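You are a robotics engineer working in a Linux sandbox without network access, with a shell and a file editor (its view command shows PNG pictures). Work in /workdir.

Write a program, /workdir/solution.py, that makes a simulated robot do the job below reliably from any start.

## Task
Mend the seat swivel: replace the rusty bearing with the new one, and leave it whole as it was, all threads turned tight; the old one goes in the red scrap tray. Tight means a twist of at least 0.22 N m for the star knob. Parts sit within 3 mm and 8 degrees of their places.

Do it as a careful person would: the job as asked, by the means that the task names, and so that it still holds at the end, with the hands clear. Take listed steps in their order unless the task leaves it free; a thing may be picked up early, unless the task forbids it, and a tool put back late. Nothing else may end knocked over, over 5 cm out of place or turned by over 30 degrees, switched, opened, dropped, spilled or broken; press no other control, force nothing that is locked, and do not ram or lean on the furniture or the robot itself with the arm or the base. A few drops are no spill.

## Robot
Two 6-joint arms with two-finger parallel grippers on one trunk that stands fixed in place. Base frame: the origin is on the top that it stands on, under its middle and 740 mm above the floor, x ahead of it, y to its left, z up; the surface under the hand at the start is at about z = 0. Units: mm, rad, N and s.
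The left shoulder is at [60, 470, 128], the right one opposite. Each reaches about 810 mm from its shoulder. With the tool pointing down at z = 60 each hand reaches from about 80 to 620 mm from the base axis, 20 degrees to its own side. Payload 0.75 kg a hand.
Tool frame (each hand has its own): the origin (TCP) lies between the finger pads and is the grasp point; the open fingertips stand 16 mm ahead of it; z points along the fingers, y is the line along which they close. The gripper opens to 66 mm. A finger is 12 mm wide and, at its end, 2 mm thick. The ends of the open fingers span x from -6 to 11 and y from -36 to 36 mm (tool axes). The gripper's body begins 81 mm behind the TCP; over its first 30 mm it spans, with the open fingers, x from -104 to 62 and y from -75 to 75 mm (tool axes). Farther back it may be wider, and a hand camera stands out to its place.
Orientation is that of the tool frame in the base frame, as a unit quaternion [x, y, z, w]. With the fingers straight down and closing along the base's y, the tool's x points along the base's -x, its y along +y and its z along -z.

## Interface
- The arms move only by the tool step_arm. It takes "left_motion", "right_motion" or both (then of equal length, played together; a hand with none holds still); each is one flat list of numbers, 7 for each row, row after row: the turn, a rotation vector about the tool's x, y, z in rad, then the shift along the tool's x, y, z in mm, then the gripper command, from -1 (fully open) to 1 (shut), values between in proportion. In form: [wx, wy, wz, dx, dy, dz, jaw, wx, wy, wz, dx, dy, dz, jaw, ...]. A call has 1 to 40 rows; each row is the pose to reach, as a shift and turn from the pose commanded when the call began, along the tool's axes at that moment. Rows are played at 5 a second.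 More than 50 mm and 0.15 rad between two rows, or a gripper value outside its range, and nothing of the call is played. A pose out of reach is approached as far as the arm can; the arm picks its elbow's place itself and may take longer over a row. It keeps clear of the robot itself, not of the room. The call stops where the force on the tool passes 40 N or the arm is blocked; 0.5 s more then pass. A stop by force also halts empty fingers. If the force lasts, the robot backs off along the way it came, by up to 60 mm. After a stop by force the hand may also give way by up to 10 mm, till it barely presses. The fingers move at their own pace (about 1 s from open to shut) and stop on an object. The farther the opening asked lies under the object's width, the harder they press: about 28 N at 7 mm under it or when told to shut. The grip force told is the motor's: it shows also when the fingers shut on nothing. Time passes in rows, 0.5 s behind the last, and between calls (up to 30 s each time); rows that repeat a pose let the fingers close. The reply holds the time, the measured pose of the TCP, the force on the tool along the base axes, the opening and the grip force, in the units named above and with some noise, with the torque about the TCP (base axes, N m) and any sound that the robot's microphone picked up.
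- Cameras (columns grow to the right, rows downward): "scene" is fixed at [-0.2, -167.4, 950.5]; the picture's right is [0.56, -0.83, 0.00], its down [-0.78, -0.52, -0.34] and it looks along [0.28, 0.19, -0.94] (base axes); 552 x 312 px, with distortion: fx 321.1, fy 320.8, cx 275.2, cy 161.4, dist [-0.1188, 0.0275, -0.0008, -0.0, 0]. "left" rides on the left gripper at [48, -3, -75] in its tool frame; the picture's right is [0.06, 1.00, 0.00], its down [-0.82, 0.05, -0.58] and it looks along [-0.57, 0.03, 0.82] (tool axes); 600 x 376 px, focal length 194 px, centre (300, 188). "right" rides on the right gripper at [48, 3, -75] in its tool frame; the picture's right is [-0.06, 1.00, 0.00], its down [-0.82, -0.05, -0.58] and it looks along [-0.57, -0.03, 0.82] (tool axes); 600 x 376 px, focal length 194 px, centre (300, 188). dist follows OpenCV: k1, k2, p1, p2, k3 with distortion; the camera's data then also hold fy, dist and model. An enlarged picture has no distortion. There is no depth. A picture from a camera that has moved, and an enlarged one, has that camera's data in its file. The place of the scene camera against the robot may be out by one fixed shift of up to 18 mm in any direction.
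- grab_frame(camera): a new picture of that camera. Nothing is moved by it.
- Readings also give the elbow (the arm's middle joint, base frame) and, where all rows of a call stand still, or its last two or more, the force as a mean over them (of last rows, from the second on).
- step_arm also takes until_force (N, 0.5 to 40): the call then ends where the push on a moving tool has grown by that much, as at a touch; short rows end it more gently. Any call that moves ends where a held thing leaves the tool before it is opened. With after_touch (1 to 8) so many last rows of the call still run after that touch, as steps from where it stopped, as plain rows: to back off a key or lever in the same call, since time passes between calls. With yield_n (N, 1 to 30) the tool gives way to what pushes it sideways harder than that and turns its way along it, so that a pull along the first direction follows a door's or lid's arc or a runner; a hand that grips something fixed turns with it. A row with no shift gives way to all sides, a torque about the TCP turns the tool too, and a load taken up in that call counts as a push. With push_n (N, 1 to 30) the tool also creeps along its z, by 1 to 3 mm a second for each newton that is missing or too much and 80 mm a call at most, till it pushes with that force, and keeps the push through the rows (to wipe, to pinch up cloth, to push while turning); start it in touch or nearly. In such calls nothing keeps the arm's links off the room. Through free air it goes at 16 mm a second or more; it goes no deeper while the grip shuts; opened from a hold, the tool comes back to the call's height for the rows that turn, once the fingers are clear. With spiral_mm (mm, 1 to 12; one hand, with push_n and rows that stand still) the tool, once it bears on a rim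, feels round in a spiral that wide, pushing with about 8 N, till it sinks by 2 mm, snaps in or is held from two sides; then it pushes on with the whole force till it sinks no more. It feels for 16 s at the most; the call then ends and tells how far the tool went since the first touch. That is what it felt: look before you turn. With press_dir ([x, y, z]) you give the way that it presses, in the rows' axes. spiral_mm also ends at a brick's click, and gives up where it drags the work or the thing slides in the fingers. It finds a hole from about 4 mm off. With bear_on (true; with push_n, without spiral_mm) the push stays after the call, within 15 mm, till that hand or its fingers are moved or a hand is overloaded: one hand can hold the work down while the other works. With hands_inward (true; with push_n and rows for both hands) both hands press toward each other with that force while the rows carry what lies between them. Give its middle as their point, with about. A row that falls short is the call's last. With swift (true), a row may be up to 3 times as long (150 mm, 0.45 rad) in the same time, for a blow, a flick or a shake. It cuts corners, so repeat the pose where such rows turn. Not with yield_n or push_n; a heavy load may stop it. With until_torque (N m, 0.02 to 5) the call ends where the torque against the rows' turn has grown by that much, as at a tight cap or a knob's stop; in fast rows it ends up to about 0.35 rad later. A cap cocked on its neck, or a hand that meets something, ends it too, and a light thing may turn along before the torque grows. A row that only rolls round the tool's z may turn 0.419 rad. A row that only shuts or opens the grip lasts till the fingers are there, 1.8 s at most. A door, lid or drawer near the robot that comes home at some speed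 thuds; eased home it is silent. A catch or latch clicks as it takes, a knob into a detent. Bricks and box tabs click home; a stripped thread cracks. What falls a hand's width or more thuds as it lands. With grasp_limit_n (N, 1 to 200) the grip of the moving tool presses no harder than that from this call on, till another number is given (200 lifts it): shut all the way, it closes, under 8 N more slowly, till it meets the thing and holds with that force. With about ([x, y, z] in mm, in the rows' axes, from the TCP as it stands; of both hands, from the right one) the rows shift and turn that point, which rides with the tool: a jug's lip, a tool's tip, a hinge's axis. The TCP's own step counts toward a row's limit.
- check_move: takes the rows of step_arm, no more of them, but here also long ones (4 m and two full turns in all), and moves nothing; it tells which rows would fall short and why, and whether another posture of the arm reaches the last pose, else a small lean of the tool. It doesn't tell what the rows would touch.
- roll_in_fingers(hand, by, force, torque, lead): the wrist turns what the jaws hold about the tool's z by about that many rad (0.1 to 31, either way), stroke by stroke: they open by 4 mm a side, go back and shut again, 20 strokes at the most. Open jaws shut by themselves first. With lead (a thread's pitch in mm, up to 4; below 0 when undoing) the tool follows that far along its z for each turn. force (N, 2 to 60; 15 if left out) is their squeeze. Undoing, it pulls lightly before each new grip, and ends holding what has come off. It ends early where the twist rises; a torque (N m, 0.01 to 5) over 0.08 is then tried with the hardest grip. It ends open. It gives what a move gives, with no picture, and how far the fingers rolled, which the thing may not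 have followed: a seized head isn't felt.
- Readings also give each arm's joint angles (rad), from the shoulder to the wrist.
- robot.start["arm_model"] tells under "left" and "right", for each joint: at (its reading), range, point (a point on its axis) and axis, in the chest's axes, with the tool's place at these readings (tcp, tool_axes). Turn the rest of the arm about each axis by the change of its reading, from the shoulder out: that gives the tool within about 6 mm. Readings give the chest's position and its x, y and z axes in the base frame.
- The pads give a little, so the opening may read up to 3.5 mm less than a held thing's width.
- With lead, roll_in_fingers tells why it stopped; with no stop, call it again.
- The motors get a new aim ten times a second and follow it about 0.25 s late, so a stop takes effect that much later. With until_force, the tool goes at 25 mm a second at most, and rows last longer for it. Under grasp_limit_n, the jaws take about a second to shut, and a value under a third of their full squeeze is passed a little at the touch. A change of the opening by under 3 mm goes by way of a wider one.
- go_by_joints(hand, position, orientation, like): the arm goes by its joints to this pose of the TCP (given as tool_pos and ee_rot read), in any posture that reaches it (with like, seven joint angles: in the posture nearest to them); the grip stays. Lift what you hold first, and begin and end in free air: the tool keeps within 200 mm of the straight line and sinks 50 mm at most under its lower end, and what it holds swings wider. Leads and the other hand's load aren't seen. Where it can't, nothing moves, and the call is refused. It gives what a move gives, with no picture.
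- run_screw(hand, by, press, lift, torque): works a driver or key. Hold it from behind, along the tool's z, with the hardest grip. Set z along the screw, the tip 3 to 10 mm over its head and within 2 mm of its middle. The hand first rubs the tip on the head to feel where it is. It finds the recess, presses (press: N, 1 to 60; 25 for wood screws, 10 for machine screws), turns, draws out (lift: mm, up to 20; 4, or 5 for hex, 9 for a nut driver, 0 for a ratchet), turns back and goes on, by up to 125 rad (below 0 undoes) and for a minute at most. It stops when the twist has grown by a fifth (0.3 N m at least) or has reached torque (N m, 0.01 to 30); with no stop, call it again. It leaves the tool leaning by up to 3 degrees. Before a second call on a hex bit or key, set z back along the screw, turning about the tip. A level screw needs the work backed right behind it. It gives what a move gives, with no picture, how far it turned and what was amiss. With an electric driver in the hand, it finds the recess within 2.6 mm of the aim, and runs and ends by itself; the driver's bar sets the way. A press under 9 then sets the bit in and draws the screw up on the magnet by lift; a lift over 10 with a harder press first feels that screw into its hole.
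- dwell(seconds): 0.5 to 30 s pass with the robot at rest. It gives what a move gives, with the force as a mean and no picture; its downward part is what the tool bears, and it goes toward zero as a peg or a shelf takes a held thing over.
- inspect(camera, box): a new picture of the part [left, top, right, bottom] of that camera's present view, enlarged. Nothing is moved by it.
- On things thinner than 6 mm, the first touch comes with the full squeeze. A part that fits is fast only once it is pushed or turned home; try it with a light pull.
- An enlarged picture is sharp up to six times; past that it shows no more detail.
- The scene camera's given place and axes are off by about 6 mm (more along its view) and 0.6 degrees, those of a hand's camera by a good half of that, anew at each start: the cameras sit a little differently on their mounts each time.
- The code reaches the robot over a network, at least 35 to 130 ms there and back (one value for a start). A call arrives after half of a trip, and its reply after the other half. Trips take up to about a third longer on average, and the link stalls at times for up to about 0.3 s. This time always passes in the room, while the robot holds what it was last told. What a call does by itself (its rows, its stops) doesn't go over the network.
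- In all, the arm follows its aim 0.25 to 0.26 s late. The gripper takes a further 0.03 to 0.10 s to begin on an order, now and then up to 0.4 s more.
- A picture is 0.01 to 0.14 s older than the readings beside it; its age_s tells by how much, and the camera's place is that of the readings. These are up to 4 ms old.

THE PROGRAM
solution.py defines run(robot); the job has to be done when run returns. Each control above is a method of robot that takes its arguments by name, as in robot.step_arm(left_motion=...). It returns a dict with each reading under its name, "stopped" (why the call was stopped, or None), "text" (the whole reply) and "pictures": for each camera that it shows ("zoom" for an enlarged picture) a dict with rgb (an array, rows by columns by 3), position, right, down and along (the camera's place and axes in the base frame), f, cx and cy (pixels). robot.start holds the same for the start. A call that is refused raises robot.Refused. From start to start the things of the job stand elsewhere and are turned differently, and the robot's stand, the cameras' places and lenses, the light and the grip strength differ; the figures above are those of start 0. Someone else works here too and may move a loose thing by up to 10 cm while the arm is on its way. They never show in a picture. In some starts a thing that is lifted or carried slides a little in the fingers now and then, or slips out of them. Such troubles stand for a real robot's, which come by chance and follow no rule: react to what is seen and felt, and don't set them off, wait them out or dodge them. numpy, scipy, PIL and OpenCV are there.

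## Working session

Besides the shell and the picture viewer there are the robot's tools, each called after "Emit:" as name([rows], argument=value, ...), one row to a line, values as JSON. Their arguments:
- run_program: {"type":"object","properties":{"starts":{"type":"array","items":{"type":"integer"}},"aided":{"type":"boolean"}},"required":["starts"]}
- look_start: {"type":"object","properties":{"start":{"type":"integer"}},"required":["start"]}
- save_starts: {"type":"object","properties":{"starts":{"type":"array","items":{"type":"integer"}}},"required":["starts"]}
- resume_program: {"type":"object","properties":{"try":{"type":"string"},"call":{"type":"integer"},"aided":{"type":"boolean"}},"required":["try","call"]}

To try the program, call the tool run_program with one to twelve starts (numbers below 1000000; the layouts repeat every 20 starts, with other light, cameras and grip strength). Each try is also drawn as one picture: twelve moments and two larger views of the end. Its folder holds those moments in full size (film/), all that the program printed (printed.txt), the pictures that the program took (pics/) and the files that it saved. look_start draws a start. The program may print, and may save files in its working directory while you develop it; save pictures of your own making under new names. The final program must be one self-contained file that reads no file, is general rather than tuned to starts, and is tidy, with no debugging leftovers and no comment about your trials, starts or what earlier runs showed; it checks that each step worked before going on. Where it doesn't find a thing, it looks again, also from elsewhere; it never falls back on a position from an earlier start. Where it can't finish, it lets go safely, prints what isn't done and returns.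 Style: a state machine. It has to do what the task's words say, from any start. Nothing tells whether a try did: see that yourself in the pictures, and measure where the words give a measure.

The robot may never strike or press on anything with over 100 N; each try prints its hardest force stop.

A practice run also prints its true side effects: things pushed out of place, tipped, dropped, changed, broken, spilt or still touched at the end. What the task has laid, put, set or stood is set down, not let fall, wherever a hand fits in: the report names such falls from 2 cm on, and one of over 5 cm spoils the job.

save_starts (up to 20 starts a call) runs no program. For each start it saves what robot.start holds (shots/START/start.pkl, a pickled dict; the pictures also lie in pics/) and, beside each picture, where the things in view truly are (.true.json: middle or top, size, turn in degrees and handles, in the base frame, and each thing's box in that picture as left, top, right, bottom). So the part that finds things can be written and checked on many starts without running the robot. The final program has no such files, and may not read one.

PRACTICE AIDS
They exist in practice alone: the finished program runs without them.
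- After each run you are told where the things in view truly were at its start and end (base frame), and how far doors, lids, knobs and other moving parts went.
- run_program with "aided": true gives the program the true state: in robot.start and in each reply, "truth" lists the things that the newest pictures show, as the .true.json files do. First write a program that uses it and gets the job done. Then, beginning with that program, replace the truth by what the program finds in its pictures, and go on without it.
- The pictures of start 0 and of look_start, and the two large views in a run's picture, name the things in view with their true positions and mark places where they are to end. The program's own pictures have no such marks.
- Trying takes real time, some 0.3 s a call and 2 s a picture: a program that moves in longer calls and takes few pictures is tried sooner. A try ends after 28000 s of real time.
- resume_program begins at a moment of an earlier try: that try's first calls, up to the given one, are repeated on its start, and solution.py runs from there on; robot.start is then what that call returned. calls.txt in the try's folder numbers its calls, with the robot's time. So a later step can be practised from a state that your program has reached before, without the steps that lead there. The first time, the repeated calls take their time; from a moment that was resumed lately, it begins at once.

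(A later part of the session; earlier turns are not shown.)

Emit:
run_program(starts=[86,87,88,89,90,91,92,94,96,97,99,103])

```text
start 86: the program ran to its end; ended at 997 s after 652 calls; force stops 0; side effects: sw rusty was dropped, not set down; picture: runs/031_start86/film.png
truly, at the start (base frame, mm): new bearing middle [363.0, 293.0, 8.0], turned -117.0 degrees; seat spider middle [349.0, -11.0, 86.0], turned -90.0 degrees; brass collar middle [349.0, -11.0, 105.0], turned -90.0 degrees; star knob middle [349.0, -12.0, 121.0], turned -90.0 degrees; rusty bearing middle [349.0, -11.0, 64.0], turned -90.0 degrees; scrap top [330.0, -266.0, 4.0], turned -102.0 degrees; swivel stand middle [349.0, -11.0, 60.0], turned -90.0 degrees; red scrap tray middle [330.0, -266.0, 15.0], turned -102.0 degrees; yellow duster middle [278.0, 478.0, 25.0], its own corners [[383.0, 517.0, 5.0], [331.0, 433.0, 29.0], [223.0, 416.0, 39.0], [223.0, 545.0, 61.0]], 21% lying open; cloth tub middle [389.0, 474.0, 40.0], turned -90.0 degrees; leaflet middle [617.0, -23.0, 133.0], turned -87.0 degrees; green cloth middle [478.0, 483.0, 34.0], its own corners [[509.0, 479.0, 5.0], [455.0, 398.0, 7.0], [545.0, 405.0, 53.0], [495.0, 580.0, 62.0]], 26% lying open
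truly, at the end (base frame, mm): new bearing middle [350.0, -12.0, 64.0], turned 136.0 degrees; seat spider middle [350.0, -11.0, 86.0], turned -90.0 degrees; brass collar middle [349.0, -11.0, 105.0], turned -99.0 degrees; star knob middle [350.0, -11.0, 121.0], turned 21.0 degrees; rusty bearing middle [330.0, -255.0, 12.0], turned 144.0 degrees; scrap top [334.0, -249.0, 4.0], turned -103.0 degrees; red scrap tray middle [334.0, -249.0, 15.0], turned -103.0 degrees; cloth tub middle [389.0, 474.0, 40.0], turned -90.0 degrees; green cloth middle [478.0, 483.0, 34.0], its own corners [[509.0, 479.0, 5.0], [455.0, 398.0, 7.0], [545.0, 405.0, 53.0], [495.0, 580.0, 62.0]], 26% lying open; swivel stand middle [349.0, -11.0, 60.0], turned -90.0 degrees; orange t-shirt middle [406.0, -629.0, 44.0], its own corners (two of the hem, then the upper outer ends) [[414.0, -723.0, 3.0], [388.0, -619.0, 2.0], [533.0, -710.0, 12.0], [347.0, -697.0, 1.0]], the middle of its top edge [438.0, -519.0, 4.0], 12% lying open
[197] DROP spider 67 [-65. -11. 140.]
[197] Setback: dropped
[223] DROP spider 43 [-37. -18. 143.]
[223] Setback: dropped
[256] DROP spider 120 [-114.  -33.  148.]
[256] Setback: dropped
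[302] Setback: the arm was stopped
[329] DROP rusty bearing -57 [ -10. -199.  146.]
[329] Setback: dropped
[379] Setback: the new bearing does not go down the post
[652] The swivel is mended.
[652] real 1072 cpu 134 sim 997.0 pics 159

start 87: the program ran to its end; ended at 911 s after 597 calls; force stops 0; side effects: none; picture: runs/031_start87/film.png
truly, at the start (base frame, mm): new bearing middle [356.0, 173.0, 8.0], turned -56.0 degrees; seat spider middle [349.0, -11.0, 86.0], turned -90.0 degrees; brass collar middle [349.0, -11.0, 105.0], turned -90.0 degrees; star knob middle [349.0, -12.0, 121.0], turned -90.0 degrees; rusty bearing middle [349.0, -11.0, 64.0], turned -90.0 degrees; scrap top [384.0, -261.0, 4.0], turned -60.0 degrees; swivel stand middle [349.0, -11.0, 60.0], turned -90.0 degrees; red scrap tray middle [384.0, -261.0, 15.0], turned -60.0 degrees; leaflet middle [619.0, -30.0, 133.0], turned -85.0 degrees
truly, at the end (base frame, mm): new bearing middle [350.0, -12.0, 64.0], turned -72.0 degrees; seat spider middle [350.0, -11.0, 86.0], turned -91.0 degrees; brass collar middle [350.0, -12.0, 105.0], turned -100.0 degrees; star knob middle [351.0, -11.0, 121.0], turned 22.0 degrees; rusty bearing middle [394.0, -286.0, 12.0], turned -162.0 degrees; scrap top [395.0, -284.0, 4.0], turned -68.0 degrees; yellow duster middle [278.0, 478.0, 25.0], its own corners [[383.0, 517.0, 5.0], [330.0, 433.0, 29.0], [223.0, 416.0, 39.0], [223.0, 545.0, 61.0]], 21% lying open; red scrap tray middle [395.0, -284.0, 15.0], turned -68.0 degrees; cloth tub middle [389.0, 474.0, 40.0], turned -90.0 degrees; green cloth middle [478.0, 483.0, 34.0], its own corners [[509.0, 480.0, 5.0], [454.0, 398.0, 7.0], [545.0, 405.0, 53.0], [494.0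, 580.0, 62.0]], 26% lying open; orange t-shirt middle [407.0, -629.0, 44.0], its own corners (two of the hem, then the upper outer ends) [[414.0, -723.0, 3.0], [388.0, -618.0, 2.0], [533.0, -709.0, 12.0], [347.0, -697.0, 1.0]], the middle of its top edge [438.0, -519.0, 4.0], 12% lying open; swivel stand middle [350.0, -12.0, 60.0], turned -91.0 degrees
[251] DROP rusty bearing -79 [  12. -159.  148.]
[251] Setback: dropped
[283] DROP rusty bearing 99 [ 10. -96. 147.]
[283] Setback: dropped
[597] The swivel is mended.
[597] real 782 cpu 62 sim 910.8 pics 129

start 88: the program ran to its end; ended at 799 s after 568 calls; force stops 0; side effects: sw spider was dropped, not set down; sw rusty was dropped, not set down; picture: runs/031_start88/film.png
truly, at the start (base frame, mm): new bearing middle [385.0, 182.0, 8.0], turned -11.0 degrees; seat spider middle [349.0, 39.0, 86.0], turned -90.0 degrees; brass collar middle [349.0, 39.0, 105.0], turned -90.0 degrees; star knob middle [349.0, 38.0, 121.0], turned -90.0 degrees; rusty bearing middle [349.0, 39.0, 64.0], turned -90.0 degrees; scrap top [318.0, -246.0, 4.0], turned -62.0 degrees; swivel stand middle [349.0, 39.0, 60.0], turned -90.0 degrees; red scrap tray middle [318.0, -246.0, 15.0], turned -62.0 degrees; leaflet middle [629.0, 13.0, 133.0], turned -91.0 degrees
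truly, at the end (base frame, mm): new bearing middle [350.0, 39.0, 64.0], turned -26.0 degrees; seat spider middle [349.0, 38.0, 86.0], turned -90.0 degrees; brass collar middle [52.0, 8.0, 5.0], turned 113.0 degrees; star knob middle [95.0, -31.0, 12.0], turned -102.0 degrees; rusty bearing middle [322.0, -249.0, 12.0], turned -123.0 degrees; scrap top [318.0, -246.0, 4.0], turned -62.0 degrees; swivel stand middle [349.0, 39.0, 60.0], turned -90.0 degrees; red scrap tray middle [318.0, -246.0, 15.0], turned -62.0 degrees; leaflet middle [629.0, 13.0, 133.0], turned -91.0 degrees; orange t-shirt middle [406.0, -579.0, 44.0], its own corners (two of the hem, then the upper outer ends) [[414.0, -673.0, 3.0], [388.0, -569.0, 2.0], [533.0, -660.0, 12.0], [347.0, -647.0, 1.0]], the middle of its top edge [438.0, -469.0, 4.0], 12% lying open; yoke jig middle [657.0, -361.0, 59.0], turned -90.0 degrees
[131] DROP star knob 51 [-50.   2. 148.]
[131] Setback: dropped
[169] DROP brass collar 98 [-99.  -5. 147.]
[169] Setback: dropped
[191] DROP brass collar 69 [-65.  18. 152.]
[191] Setback: dropped
[235] DROP spider 100 [-60.  80. 145.]
[235] Setback: dropped
[258] DROP spider 64 [-42.  44. 145.]
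[258] Setback: dropped
[282] DROP spider 121 [-110.   50.  151.]
[282] Setback: dropped
[338] DROP rusty bearing -73 [ -18. -214.  141.]
[338] Setback: dropped
[374] DROP rusty bearing 76 [-13. -71. 142.]
[374] Setback: dropped
[395] DROP rusty bearing 91 [ 18. -90. 137.]
[395] Setback: dropped
[520] Setback: no hand can get at the brass collar
[540] Setback: no hand can get at the brass collar
[554] Setback: no hand can get at the brass collar
[568] Setback: no hand can get at the brass collar
[568] real 945 cpu 187 sim 795.2 pics 207

start 89: the program ran to its end; ended at 843 s after 570 calls; force stops 0; side effects: sw rusty was dropped, not set down; picture: runs/031_start89/film.png
truly, at the start (base frame, mm): new bearing middle [239.0, 138.0, 8.0], turned -140.0 degrees; seat spider middle [349.0, -11.0, 86.0], turned -90.0 degrees; brass collar middle [349.0, -11.0, 105.0], turned -90.0 degrees; star knob middle [349.0, -12.0, 121.0], turned -90.0 degrees; rusty bearing middle [349.0, -11.0, 64.0], turned -90.0 degrees; scrap top [318.0, -282.0, 4.0], turned -109.0 degrees; swivel stand middle [349.0, -11.0, 60.0], turned -90.0 degrees; red scrap tray middle [318.0, -282.0, 15.0], turned -109.0 degrees; leaflet middle [624.0, 12.0, 133.0], turned -92.0 degrees
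truly, at the end (base frame, mm): new bearing middle [349.0, -11.0, 64.0], turned -133.0 degrees; seat spider middle [350.0, -11.0, 86.0], turned -70.0 degrees; brass collar middle [350.0, -10.0, 105.0], turned -98.0 degrees; star knob middle [350.0, -10.0, 121.0], turned 25.0 degrees; rusty bearing middle [301.0, -306.0, 12.0], turned -172.0 degrees; scrap top [318.0, -287.0, 4.0], turned -107.0 degrees; red scrap tray middle [318.0, -287.0, 15.0], turned -107.0 degrees; yellow duster middle [278.0, 478.0, 25.0], its own corners [[383.0, 517.0, 5.0], [331.0, 433.0, 29.0], [223.0, 416.0, 39.0], [223.0, 545.0, 61.0]], 21% lying open; cloth tub middle [389.0, 474.0, 40.0], turned -90.0 degrees; green cloth middle [478.0, 483.0, 34.0], its own corners [[509.0, 479.0, 5.0], [455.0, 398.0, 7.0], [545.0, 405.0, 53.0], [495.0, 580.0, 62.0]], 26% lying open; swivel stand middle [349.0, -11.0, 60.0], turned -90.0 degrees; orange t-shirt middle [406.0, -629.0, 44.0], its own corners (two of the hem, then the upper outer ends) [[414.0, -723.0, 3.0], [388.0, -619.0, 2.0], [533.0, -710.0, 12.0], [347.0, -697.0, 1.0]], the middle of its top edge [438.0, -519.0, 4.0], 12% lying open; yoke jig middle [657.0, -411.0, 59.0], turned -90.0 degrees
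[207] DROP spider 108 [-91. -56. 148.]
[207] Setback: dropped
[229] DROP spider 120 [-78. -90. 148.]
[229] Setback: dropped
[251] DROP rusty bearing -59 [ -20. -216.  139.]
[251] Setback: dropped
[330] DROP spider 32 [  1.   2. 150.]
[330] Setback: dropped
[570] The swivel is mended.
[570] real 835 cpu 84 sim 842.7 pics 131

start 90: the program ran to its end; ended at 651 s after 526 calls; force stops 0; side effects: none; picture: runs/031_start90/film.png
truly, at the start (base frame, mm): new bearing middle [277.0, 287.0, 8.0], turned 125.0 degrees; seat spider middle [349.0, 39.0, 86.0], turned -90.0 degrees; brass collar middle [349.0, 39.0, 105.0], turned -90.0 degrees; star knob middle [349.0, 38.0, 121.0], turned -90.0 degrees; rusty bearing middle [349.0, 39.0, 64.0], turned -90.0 degrees; scrap top [317.0, -230.0, 4.0], turned -79.0 degrees; swivel stand middle [349.0, 39.0, 60.0], turned -90.0 degrees; red scrap tray middle [317.0, -230.0, 15.0], turned -79.0 degrees; leaflet middle [629.0, 45.0, 133.0], turned -96.0 degrees; yellow duster middle [278.0, 528.0, 25.0], its own corners [[382.0, 567.0, 5.0], [330.0, 483.0, 29.0], [223.0, 466.0, 39.0], [223.0, 595.0, 61.0]], 21% lying open; cloth tub middle [389.0, 524.0, 40.0], turned -90.0 degrees
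truly, at the end (base frame, mm): new bearing middle [277.0, 287.0, 8.0], turned 125.0 degrees; seat spider middle [349.0, 39.0, 86.0], turned -88.0 degrees; brass collar middle [3.0, 316.0, 5.0], turned -155.0 degrees; star knob middle [331.0, 214.0, 12.0], turned -77.0 degrees; rusty bearing middle [349.0, 39.0, 64.0], turned -90.0 degrees; scrap top [317.0, -230.0, 4.0], turned -79.0 degrees; red scrap tray middle [317.0, -230.0, 15.0], turned -79.0 degrees; yellow duster middle [278.0, 528.0, 25.0], its own corners [[382.0, 567.0, 5.0], [330.0, 483.0, 29.0], [223.0, 466.0, 39.0], [223.0, 595.0, 61.0]], 21% lying open; cloth tub middle [389.0, 524.0, 40.0], turned -90.0 degrees; swivel stand middle [349.0, 39.0, 60.0], turned -90.0 degrees; green cloth middle [478.0, 533.0, 34.0], its own corners [[509.0, 530.0, 5.0], [454.0, 448.0, 7.0], [545.0, 455.0, 53.0], [494.0, 630.0, 62.0]], 26% lying open
[203] DROP brass collar 81 [-80.   1. 151.]
[203] Setback: dropped
[227] DROP brass collar 14 [-13.  -5. 149.]
[227] Setback: dropped
[303] Setback: the brass collar is not to be seen
[377] Setback: the brass collar is not to be seen
[451] Setback: the brass collar is not to be seen
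[526] Setback: the brass collar is not to be seen
[526] real 753 cpu 125 sim 649.9 pics 229

start 91: the program ran to its end; ended at 946 s after 641 calls; force stops 0; side effects: none; picture: runs/031_start91/film.png
truly, at the start (base frame, mm): new bearing middle [246.0, 164.0, 8.0], turned -126.0 degrees; seat spider middle [349.0, -11.0, 86.0], turned -90.0 degrees; brass collar middle [349.0, -11.0, 105.0], turned -90.0 degrees; star knob middle [349.0, -12.0, 121.0], turned -90.0 degrees; rusty bearing middle [349.0, -11.0, 64.0], turned -90.0 degrees; scrap top [382.0, -239.0, 4.0], turned -74.0 degrees; swivel stand middle [349.0, -11.0, 60.0], turned -90.0 degrees; red scrap tray middle [382.0, -239.0, 15.0], turned -74.0 degrees; leaflet middle [622.0, -9.0, 133.0], turned -91.0 degrees
truly, at the end (base frame, mm): new bearing middle [349.0, -12.0, 64.0], turned -126.0 degrees; seat spider middle [349.0, -11.0, 86.0], turned -90.0 degrees; brass collar middle [350.0, -11.0, 105.0], turned -102.0 degrees; star knob middle [350.0, -10.0, 121.0], turned 21.0 degrees; rusty bearing middle [380.0, -243.0, 12.0], turned 82.0 degrees; scrap top [382.0, -239.0, 4.0], turned -74.0 degrees; yellow duster middle [278.0, 478.0, 25.0], its own corners [[383.0, 517.0, 5.0], [330.0, 433.0, 29.0], [223.0, 416.0, 39.0], [223.0, 545.0, 61.0]], 21% lying open; red scrap tray middle [382.0, -239.0, 15.0], turned -74.0 degrees; cloth tub middle [389.0, 474.0, 40.0], turned -90.0 degrees; green cloth middle [478.0, 483.0, 34.0], its own corners [[509.0, 480.0, 5.0], [454.0, 398.0, 7.0], [545.0, 405.0, 53.0], [494.0, 580.0, 62.0]], 26% lying open; swivel stand middle [349.0, -11.0, 60.0], turned -90.0 degrees; orange t-shirt middle [407.0, -629.0, 44.0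], its own corners (two of the hem, then the upper outer ends) [[414.0, -723.0, 3.0], [388.0, -618.0, 2.0], [533.0, -709.0, 12.0], [347.0, -697.0, 1.0]], the middle of its top edge [438.0, -519.0, 4.0], 12% lying open
[252] DROP rusty bearing 42 [ -0. -42. 156.]
[252] Setback: dropped
[321] DROP rusty bearing -84 [  33. -144.  152.]
[321] Setback: dropped
[641] The swivel is mended.
[641] real 831 cpu 66 sim 946.2 pics 156

start 92: the program ran to its end; ended at 519 s after 396 calls; force stops 0; side effects: sw knob on the floor; picture: runs/031_start92/film.png
truly, at the start (base frame, mm): new bearing middle [326.0, 144.0, 8.0], turned -174.0 degrees; seat spider middle [349.0, -11.0, 86.0], turned -90.0 degrees; brass collar middle [349.0, -11.0, 105.0], turned -90.0 degrees; star knob middle [349.0, -12.0, 121.0], turned -90.0 degrees; rusty bearing middle [349.0, -11.0, 64.0], turned -90.0 degrees; scrap top [364.0, -230.0, 4.0], turned -88.0 degrees; red scrap tray middle [364.0, -230.0, 15.0], turned -88.0 degrees; swivel stand middle [349.0, -11.0, 60.0], turned -90.0 degrees; leaflet middle [614.0, -15.0, 133.0], turned -95.0 degrees
truly, at the end (base frame, mm): new bearing middle [350.0, -11.0, 64.0], turned 177.0 degrees; seat spider middle [349.0, -11.0, 86.0], turned -98.0 degrees; brass collar middle [492.0, 29.0, 5.0], turned -119.0 degrees; swivel stand middle [349.0, -11.0, 60.0], turned -90.0 degrees; red scrap tray middle [364.0, -230.0, 15.0], turned -88.0 degrees; yellow duster middle [278.0, 478.0, 25.0], its own corners [[383.0, 517.0, 5.0], [330.0, 433.0, 29.0], [223.0, 416.0, 39.0], [223.0, 545.0, 61.0]], 21% lying open; cloth tub middle [389.0, 474.0, 40.0], turned -90.0 degrees; leaflet middle [614.0, -15.0, 133.0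], turned -95.0 degrees; green cloth middle [478.0, 483.0, 34.0], its own corners [[509.0, 480.0, 5.0], [454.0, 398.0, 7.0], [545.0, 405.0, 53.0], [494.0, 580.0, 62.0]], 26% lying open
[179] DROP brass collar 63 [-18. -59. 146.]
[179] Setback: dropped
[203] DROP spider 148 [-137.  -57.  142.]
[203] Setback: dropped
[225] DROP rusty bearing 84 [ 14. -81. 146.]
[225] Setback: dropped
[332] DROP spider 58 [ -0.   1. 147.]
[332] Setback: dropped
[357] DROP brass collar 41 [  2.   2. 153.]
[357] Setback: dropped
[369] Setback: no hand can get at the brass collar
[378] Setback: no hand can get at the brass collar
[387] Setback: no hand can get at the brass collar
[396] Setback: no hand can get at the brass collar
[396] real 534 cpu 62 sim 518.1 pics 121

start 94: the program ran to its end; ended at 684 s after 502 calls; force stops 0; side effects: sw collar on the floor; picture: runs/031_start94/film.png
truly, at the start (base frame, mm): new bearing middle [308.0, 147.0, 8.0], turned 9.0 degrees; seat spider middle [349.0, -11.0, 86.0], turned -90.0 degrees; brass collar middle [349.0, -11.0, 105.0], turned -90.0 degrees; star knob middle [349.0, -12.0, 121.0], turned -90.0 degrees; rusty bearing middle [349.0, -11.0, 64.0], turned -90.0 degrees; scrap top [354.0, -272.0, 4.0], turned -105.0 degrees; swivel stand middle [349.0, -11.0, 60.0], turned -90.0 degrees; red scrap tray middle [354.0, -272.0, 15.0], turned -105.0 degrees; leaflet middle [623.0, -42.0, 133.0], turned -96.0 degrees
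truly, at the end (base frame, mm): new bearing middle [308.0, 147.0, 8.0], turned 9.0 degrees; seat spider middle [350.0, -11.0, 86.0], turned -89.0 degrees; brass collar middle [-346.0, 50.0, -735.0], turned 104.0 degrees; star knob middle [129.0, -87.0, 12.0], turned -78.0 degrees; rusty bearing middle [350.0, -11.0, 64.0], turned -89.0 degrees; scrap top [354.0, -272.0, 4.0], turned -105.0 degrees; red scrap tray middle [354.0, -272.0, 15.0], turned -105.0 degrees; swivel stand middle [349.0, -11.0, 60.0], turned -90.0 degrees; yellow duster middle [278.0, 478.0, 25.0], its own corners [[383.0, 517.0, 5.0], [330.0, 433.0, 29.0], [223.0, 416.0, 39.0], [223.0, 545.0, 61.0]], 21% lying open; orange t-shirt middle [407.0, -629.0, 44.0], its own corners (two of the hem, then the upper outer ends) [[414.0, -723.0, 3.0], [388.0, -618.0, 2.0], [533.0, -709.0, 12.0], [347.0, -697.0, 1.0]], the middle of its top edge [438.0, -519.0, 4.0], 12% lying open; cloth tub middle [389.0, 474.0, 40.0], turned -90.0 degrees; yoke jig middle [657.0, -411.0, 59.0], turned -90.0 degrees
[140] DROP star knob 37 [-36.  -9. 152.]
[140] Setback: dropped
[187] DROP brass collar 66 [-41. -51. 143.]
[187] Setback: dropped
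[213] DROP brass collar 23 [-21.  -7. 139.]
[213] Setback: dropped
[284] Setback: the brass collar is not to be seen
[357] Setback: the brass collar is not to be seen
[427] Setback: the brass collar is not to be seen
[502] Setback: the brass collar is not to be seen
[502] real 863 cpu 178 sim 682.4 pics 224

start 96: the program ran to its end; ended at 562 s after 414 calls; force stops 0; side effects: none; picture: runs/031_start96/film.png
truly, at the start (base frame, mm): new bearing middle [266.0, 201.0, 8.0], turned 63.0 degrees; seat spider middle [349.0, 39.0, 86.0], turned -90.0 degrees; brass collar middle [349.0, 39.0, 105.0], turned -90.0 degrees; star knob middle [349.0, 38.0, 121.0], turned -90.0 degrees; rusty bearing middle [349.0, 39.0, 64.0], turned -90.0 degrees; scrap top [384.0, -204.0, 4.0], turned -103.0 degrees; swivel stand middle [349.0, 39.0, 60.0], turned -90.0 degrees; red scrap tray middle [384.0, -204.0, 15.0], turned -103.0 degrees; leaflet middle [636.0, 77.0, 133.0], turned -94.0 degrees; yellow duster middle [278.0, 528.0, 25.0], its own corners [[383.0, 567.0, 5.0], [331.0, 483.0, 29.0], [223.0, 466.0, 39.0], [223.0, 595.0, 61.0]], 21% lying open; cloth tub middle [389.0, 524.0, 40.0], turned -90.0 degrees
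truly, at the end (base frame, mm): new bearing middle [349.0, 38.0, 64.0], turned 56.0 degrees; seat spider middle [349.0, 39.0, 86.0], turned -80.0 degrees; brass collar middle [484.0, 182.0, 5.0], turned 170.0 degrees; star knob middle [180.0, 254.0, 12.0], turned -92.0 degrees; rusty bearing middle [387.0, -204.0, 12.0], turned 67.0 degrees; scrap top [382.0, -207.0, 4.0], turned -103.0 degrees; swivel stand middle [349.0, 39.0, 60.0], turned -90.0 degrees; red scrap tray middle [382.0, -207.0, 15.0], turned -103.0 degrees; leaflet middle [636.0, 77.0, 133.0], turned -94.0 degrees; orange t-shirt middle [406.0, -579.0, 44.0], its own corners (two of the hem, then the upper outer ends) [[414.0, -673.0, 3.0], [388.0, -569.0, 2.0], [533.0, -660.0, 12.0], [347.0, -647.0, 1.0]], the middle of its top edge [438.0, -469.0, 4.0], 12% lying open; yoke jig middle [657.0, -361.0, 59.0], turned -90.0 degrees
[167] Setback: the arm was stopped
[194] DROP brass collar 101 [  0. 102. 152.]
[194] Setback: dropped
[216] DROP brass collar 92 [ 10.  89. 151.]
[216] Setback: dropped
[241] DROP spider 145 [-116.   87.  152.]
[241] Setback: dropped
[263] DROP spider 123 [-121.    8.  150.]
[263] Setback: dropped
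[293] DROP rusty bearing 52 [  8. -49. 145.]
[293] Setback: dropped
[404] DROP spider 69 [  2.  -2. 154.]
[404] Setback: dropped
[410] Setback: no hand can get at the brass collar
[412] Setback: no hand can get at the brass collar
[413] Setback: no hand can get at the brass collar
[414] Setback: no hand can get at the brass collar
[414] real 617 cpu 77 sim 561.2 pics 123

start 97: the program ran to its end; ended at 1015 s after 691 calls; force stops 0; side effects: none; picture: runs/031_start97/film.png
truly, at the start (base frame, mm): new bearing middle [380.0, 110.0, 8.0], turned 98.0 degrees; seat spider middle [349.0, -11.0, 86.0], turned -90.0 degrees; brass collar middle [349.0, -11.0, 105.0], turned -90.0 degrees; star knob middle [349.0, -12.0, 121.0], turned -90.0 degrees; rusty bearing middle [349.0, -11.0, 64.0], turned -90.0 degrees; scrap top [371.0, -252.0, 4.0], turned -76.0 degrees; red scrap tray middle [371.0, -252.0, 15.0], turned -76.0 degrees; swivel stand middle [349.0, -11.0, 60.0], turned -90.0 degrees; leaflet middle [637.0, 17.0, 133.0], turned -94.0 degrees; yellow duster middle [278.0, 478.0, 25.0], its own corners [[383.0, 517.0, 5.0], [331.0, 433.0, 29.0], [223.0, 416.0, 39.0], [223.0, 545.0, 61.0]], 21% lying open
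truly, at the end (base frame, mm): new bearing middle [349.0, -11.0, 64.0], turned 118.0 degrees; seat spider middle [349.0, -11.0, 86.0], turned -90.0 degrees; brass collar middle [349.0, -10.0, 105.0], turned -154.0 degrees; star knob middle [350.0, -11.0, 121.0], turned 22.0 degrees; rusty bearing middle [377.0, -247.0, 12.0], turned 107.0 degrees; scrap top [371.0, -252.0, 4.0], turned -76.0 degrees; yellow duster middle [278.0, 478.0, 25.0], its own corners [[383.0, 517.0, 5.0], [331.0, 433.0, 29.0], [223.0, 416.0, 39.0], [223.0, 545.0, 61.0]], 21% lying open; red scrap tray middle [371.0, -252.0, 15.0], turned -76.0 degrees; cloth tub middle [389.0, 474.0, 40.0], turned -90.0 degrees; green cloth middle [478.0, 483.0, 34.0], its own corners [[509.0, 479.0, 5.0], [455.0, 398.0, 7.0], [545.0, 405.0, 53.0], [495.0, 580.0, 62.0]], 26% lying open; swivel stand middle [349.0, -11.0, 60.0], turned -90.0 degrees; orange t-shirt middle [406.0, -629.0, 44.0], its own corners (two of the hem, then the upper outer ends) [[414.0, -723.0, 3.0], [388.0, -619.0, 2.0], [533.0, -710.0, 12.0], [347.0, -697.0, 1.0]], the middle of its top edge [438.0, -519.0, 4.0], 12% lying open
[172] DROP brass collar 39 [-15. -37. 141.]
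[172] Setback: dropped
[215] DROP spider 75 [-34. -67. 144.]
[215] Setback: dropped
[239] DROP spider 94 [-65. -63. 146.]
[239] Setback: dropped
[261] DROP spider 88 [-63. -60. 143.]
[261] Setback: dropped
[315] DROP rusty bearing 52 [  9. -54. 139.]
[315] Setback: dropped
[381] Setback: the arm was stopped
[518] DROP brass collar 98 [  2.   1. 154.]
[518] Setback: dropped
[691] The swivel is mended.
[691] real 1088 cpu 139 sim 1015.2 pics 181

start 99: the program ran to its end; ended at 720 s after 482 calls; force stops 0; side effects: sw rusty was dropped, not set down; picture: runs/031_start99/film.png
truly, at the start (base frame, mm): new bearing middle [345.0, 180.0, 8.0], turned -180.0 degrees; seat spider middle [349.0, 39.0, 86.0], turned -90.0 degrees; brass collar middle [349.0, 39.0, 105.0], turned -90.0 degrees; star knob middle [349.0, 38.0, 121.0], turned -90.0 degrees; rusty bearing middle [349.0, 39.0, 64.0], turned -90.0 degrees; scrap top [343.0, -190.0, 4.0], turned -60.0 degrees; swivel stand middle [349.0, 39.0, 60.0], turned -90.0 degrees; red scrap tray middle [343.0, -190.0, 15.0], turned -60.0 degrees; leaflet middle [645.0, 44.0, 133.0], turned -88.0 degrees
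truly, at the end (base frame, mm): new bearing middle [349.0, 38.0, 64.0], turned -132.0 degrees; seat spider middle [349.0, 39.0, 86.0], turned -79.0 degrees; brass collar middle [349.0, 38.0, 105.0], turned -79.0 degrees; star knob middle [350.0, 40.0, 121.0], turned 49.0 degrees; rusty bearing middle [365.0, -183.0, 30.0], turned -151.0 degrees; scrap top [347.0, -200.0, 4.0], turned -56.0 degrees; red scrap tray middle [347.0, -200.0, 15.0], turned -56.0 degrees; yellow duster middle [278.0, 528.0, 25.0], its own corners [[383.0, 567.0, 5.0], [331.0, 483.0, 29.0], [223.0, 466.0, 39.0], [223.0, 595.0, 61.0]], 21% lying open; cloth tub middle [389.0, 524.0, 40.0], turned -90.0 degrees; orange t-shirt middle [406.0, -579.0, 44.0], its own corners (two of the hem, then the upper outer ends) [[414.0, -673.0, 3.0], [388.0, -569.0, 2.0], [533.0, -660.0, 12.0], [347.0, -647.0, 1.0]], the middle of its top edge [438.0, -469.0, 4.0], 12% lying open; swivel stand middle [349.0, 39.0, 60.0], turned -90.0 degrees; green cloth middle [478.0, 533.0, 34.0], its own corners [[509.0, 529.0, 5.0], [455.0, 448.0, 7.0], [545.0, 455.0, 53.0], [495.0, 630.0, 62.0]], 26% lying open
[202] DROP spider 17 [-14.  11. 138.]
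[202] Setback: dropped
[241] DROP rusty bearing -50 [ -14. -174.  151.]
[241] Setback: dropped
[309] DROP spider 108 [  0.  -2. 153.]
[309] Setback: dropped
[482] The swivel is mended.
[482] real 805 cpu 91 sim 720.0 pics 120

start 103: the program ran to its end; ended at 959 s after 575 calls; force stops 0; side effects: sw rusty was dropped, not set down; picture: runs/031_start103/film.png
truly, at the start (base frame, mm): new bearing middle [429.0, 223.0, 8.0], turned -4.0 degrees; seat spider middle [349.0, -11.0, 86.0], turned -90.0 degrees; brass collar middle [349.0, -11.0, 105.0], turned -90.0 degrees; star knob middle [349.0, -12.0, 121.0], turned -90.0 degrees; rusty bearing middle [349.0, -11.0, 64.0], turned -90.0 degrees; scrap top [316.0, -257.0, 4.0], turned -65.0 degrees; red scrap tray middle [316.0, -257.0, 15.0], turned -65.0 degrees; swivel stand middle [349.0, -11.0, 60.0], turned -90.0 degrees; leaflet middle [631.0, 23.0, 133.0], turned -88.0 degrees; yellow duster middle [278.0, 478.0, 25.0], its own corners [[383.0, 517.0, 5.0], [331.0, 433.0, 29.0], [223.0, 416.0, 39.0], [223.0, 545.0, 61.0]], 21% lying open; cloth tub middle [389.0, 474.0, 40.0], turned -90.0 degrees
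truly, at the end (base frame, mm): new bearing middle [349.0, -12.0, 64.0], turned -20.0 degrees; seat spider middle [350.0, -11.0, 86.0], turned -103.0 degrees; brass collar middle [349.0, -11.0, 105.0], turned 158.0 degrees; star knob middle [350.0, -11.0, 121.0], turned 21.0 degrees; rusty bearing middle [308.0, -229.0, 12.0], turned -99.0 degrees; scrap top [314.0, -258.0, 4.0], turned -65.0 degrees; red scrap tray middle [314.0, -258.0, 15.0], turned -65.0 degrees; yellow duster middle [278.0, 478.0, 25.0], its own corners [[383.0, 517.0, 5.0], [331.0, 433.0, 29.0], [223.0, 416.0, 39.0], [223.0, 545.0, 61.0]], 21% lying open; cloth tub middle [389.0, 474.0, 40.0], turned -90.0 degrees; green cloth middle [478.0, 483.0, 34.0], its own corners [[509.0, 479.0, 5.0], [455.0, 398.0, 7.0], [545.0, 405.0, 53.0], [495.0, 580.0, 62.0]], 26% lying open; orange t-shirt middle [406.0, -629.0, 44.0], its own corners (two of the hem, then the upper outer ends) [[414.0, -723.0, 3.0], [388.0, -619.0, 2.0], [533.0, -710.0, 12.0], [347.0, -697.0, 1.0]], the middle of its top edge [438.0, -519.0, 4.0], 12% lying open; swivel stand middle [349.0, -11.0, 60.0], turned -90.0 degrees; yoke jig middle [657.0, -411.0, 59.0], turned -90.0 degrees
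[175] DROP brass collar 65 [-55.  34. 142.]
[175] Setback: dropped
[203] DROP spider 25 [-16. -19. 152.]
[203] Setback: dropped
[235] DROP spider 42 [-33. -24. 141.]
[235] Setback: dropped
[314] DROP rusty bearing -43 [ -14. -208.  151.]
[314] Setback: dropped
[403] DROP spider 14 [  0.  -0. 140.]
[403] Setback: dropped
[429] DROP brass collar 91 [  1.  -1. 155.]
[429] Setback: dropped
[575] The swivel is mended.
[575] real 1040 cpu 131 sim 958.7 pics 143
```

```bash
cd /workdir; ls; ls src dev; wc -l src/*
```

```text
dev
pics
runs
shots
solution.py
src
start0
v
dev:
P1.pkl
an1.py
base.py
build.py
bundle.py
common.py
creep.py
dbg.py
dims1.py
dims2.py
dims3.py
e1.py
e2.py
e3.py
e4.py
e5.py
e6.py
e7.py
ed.py
geo1.py
geo2.py
geo3.py
geo4.py
geo5.py
geo6.py
jt.py
jt2.py
kin.py
lean_set.py
lg.py
mkset.py
mont.py
pic.py
replay.py
set005.pkl
snap.py
src_011
src_016
src_024
src_025
src_026
src_029
src_old
t1.py
t2.py
t3.py
vis0.py
x_drop.py

src:
a_geom.py
b_fit.py
c_models.py
d_arm.py
e_see.py
f_job.py
   90 src/a_geom.py
  227 src/b_fit.py
  210 src/c_models.py
  351 src/d_arm.py
  136 src/e_see.py
  753 src/f_job.py
 1767 total
```

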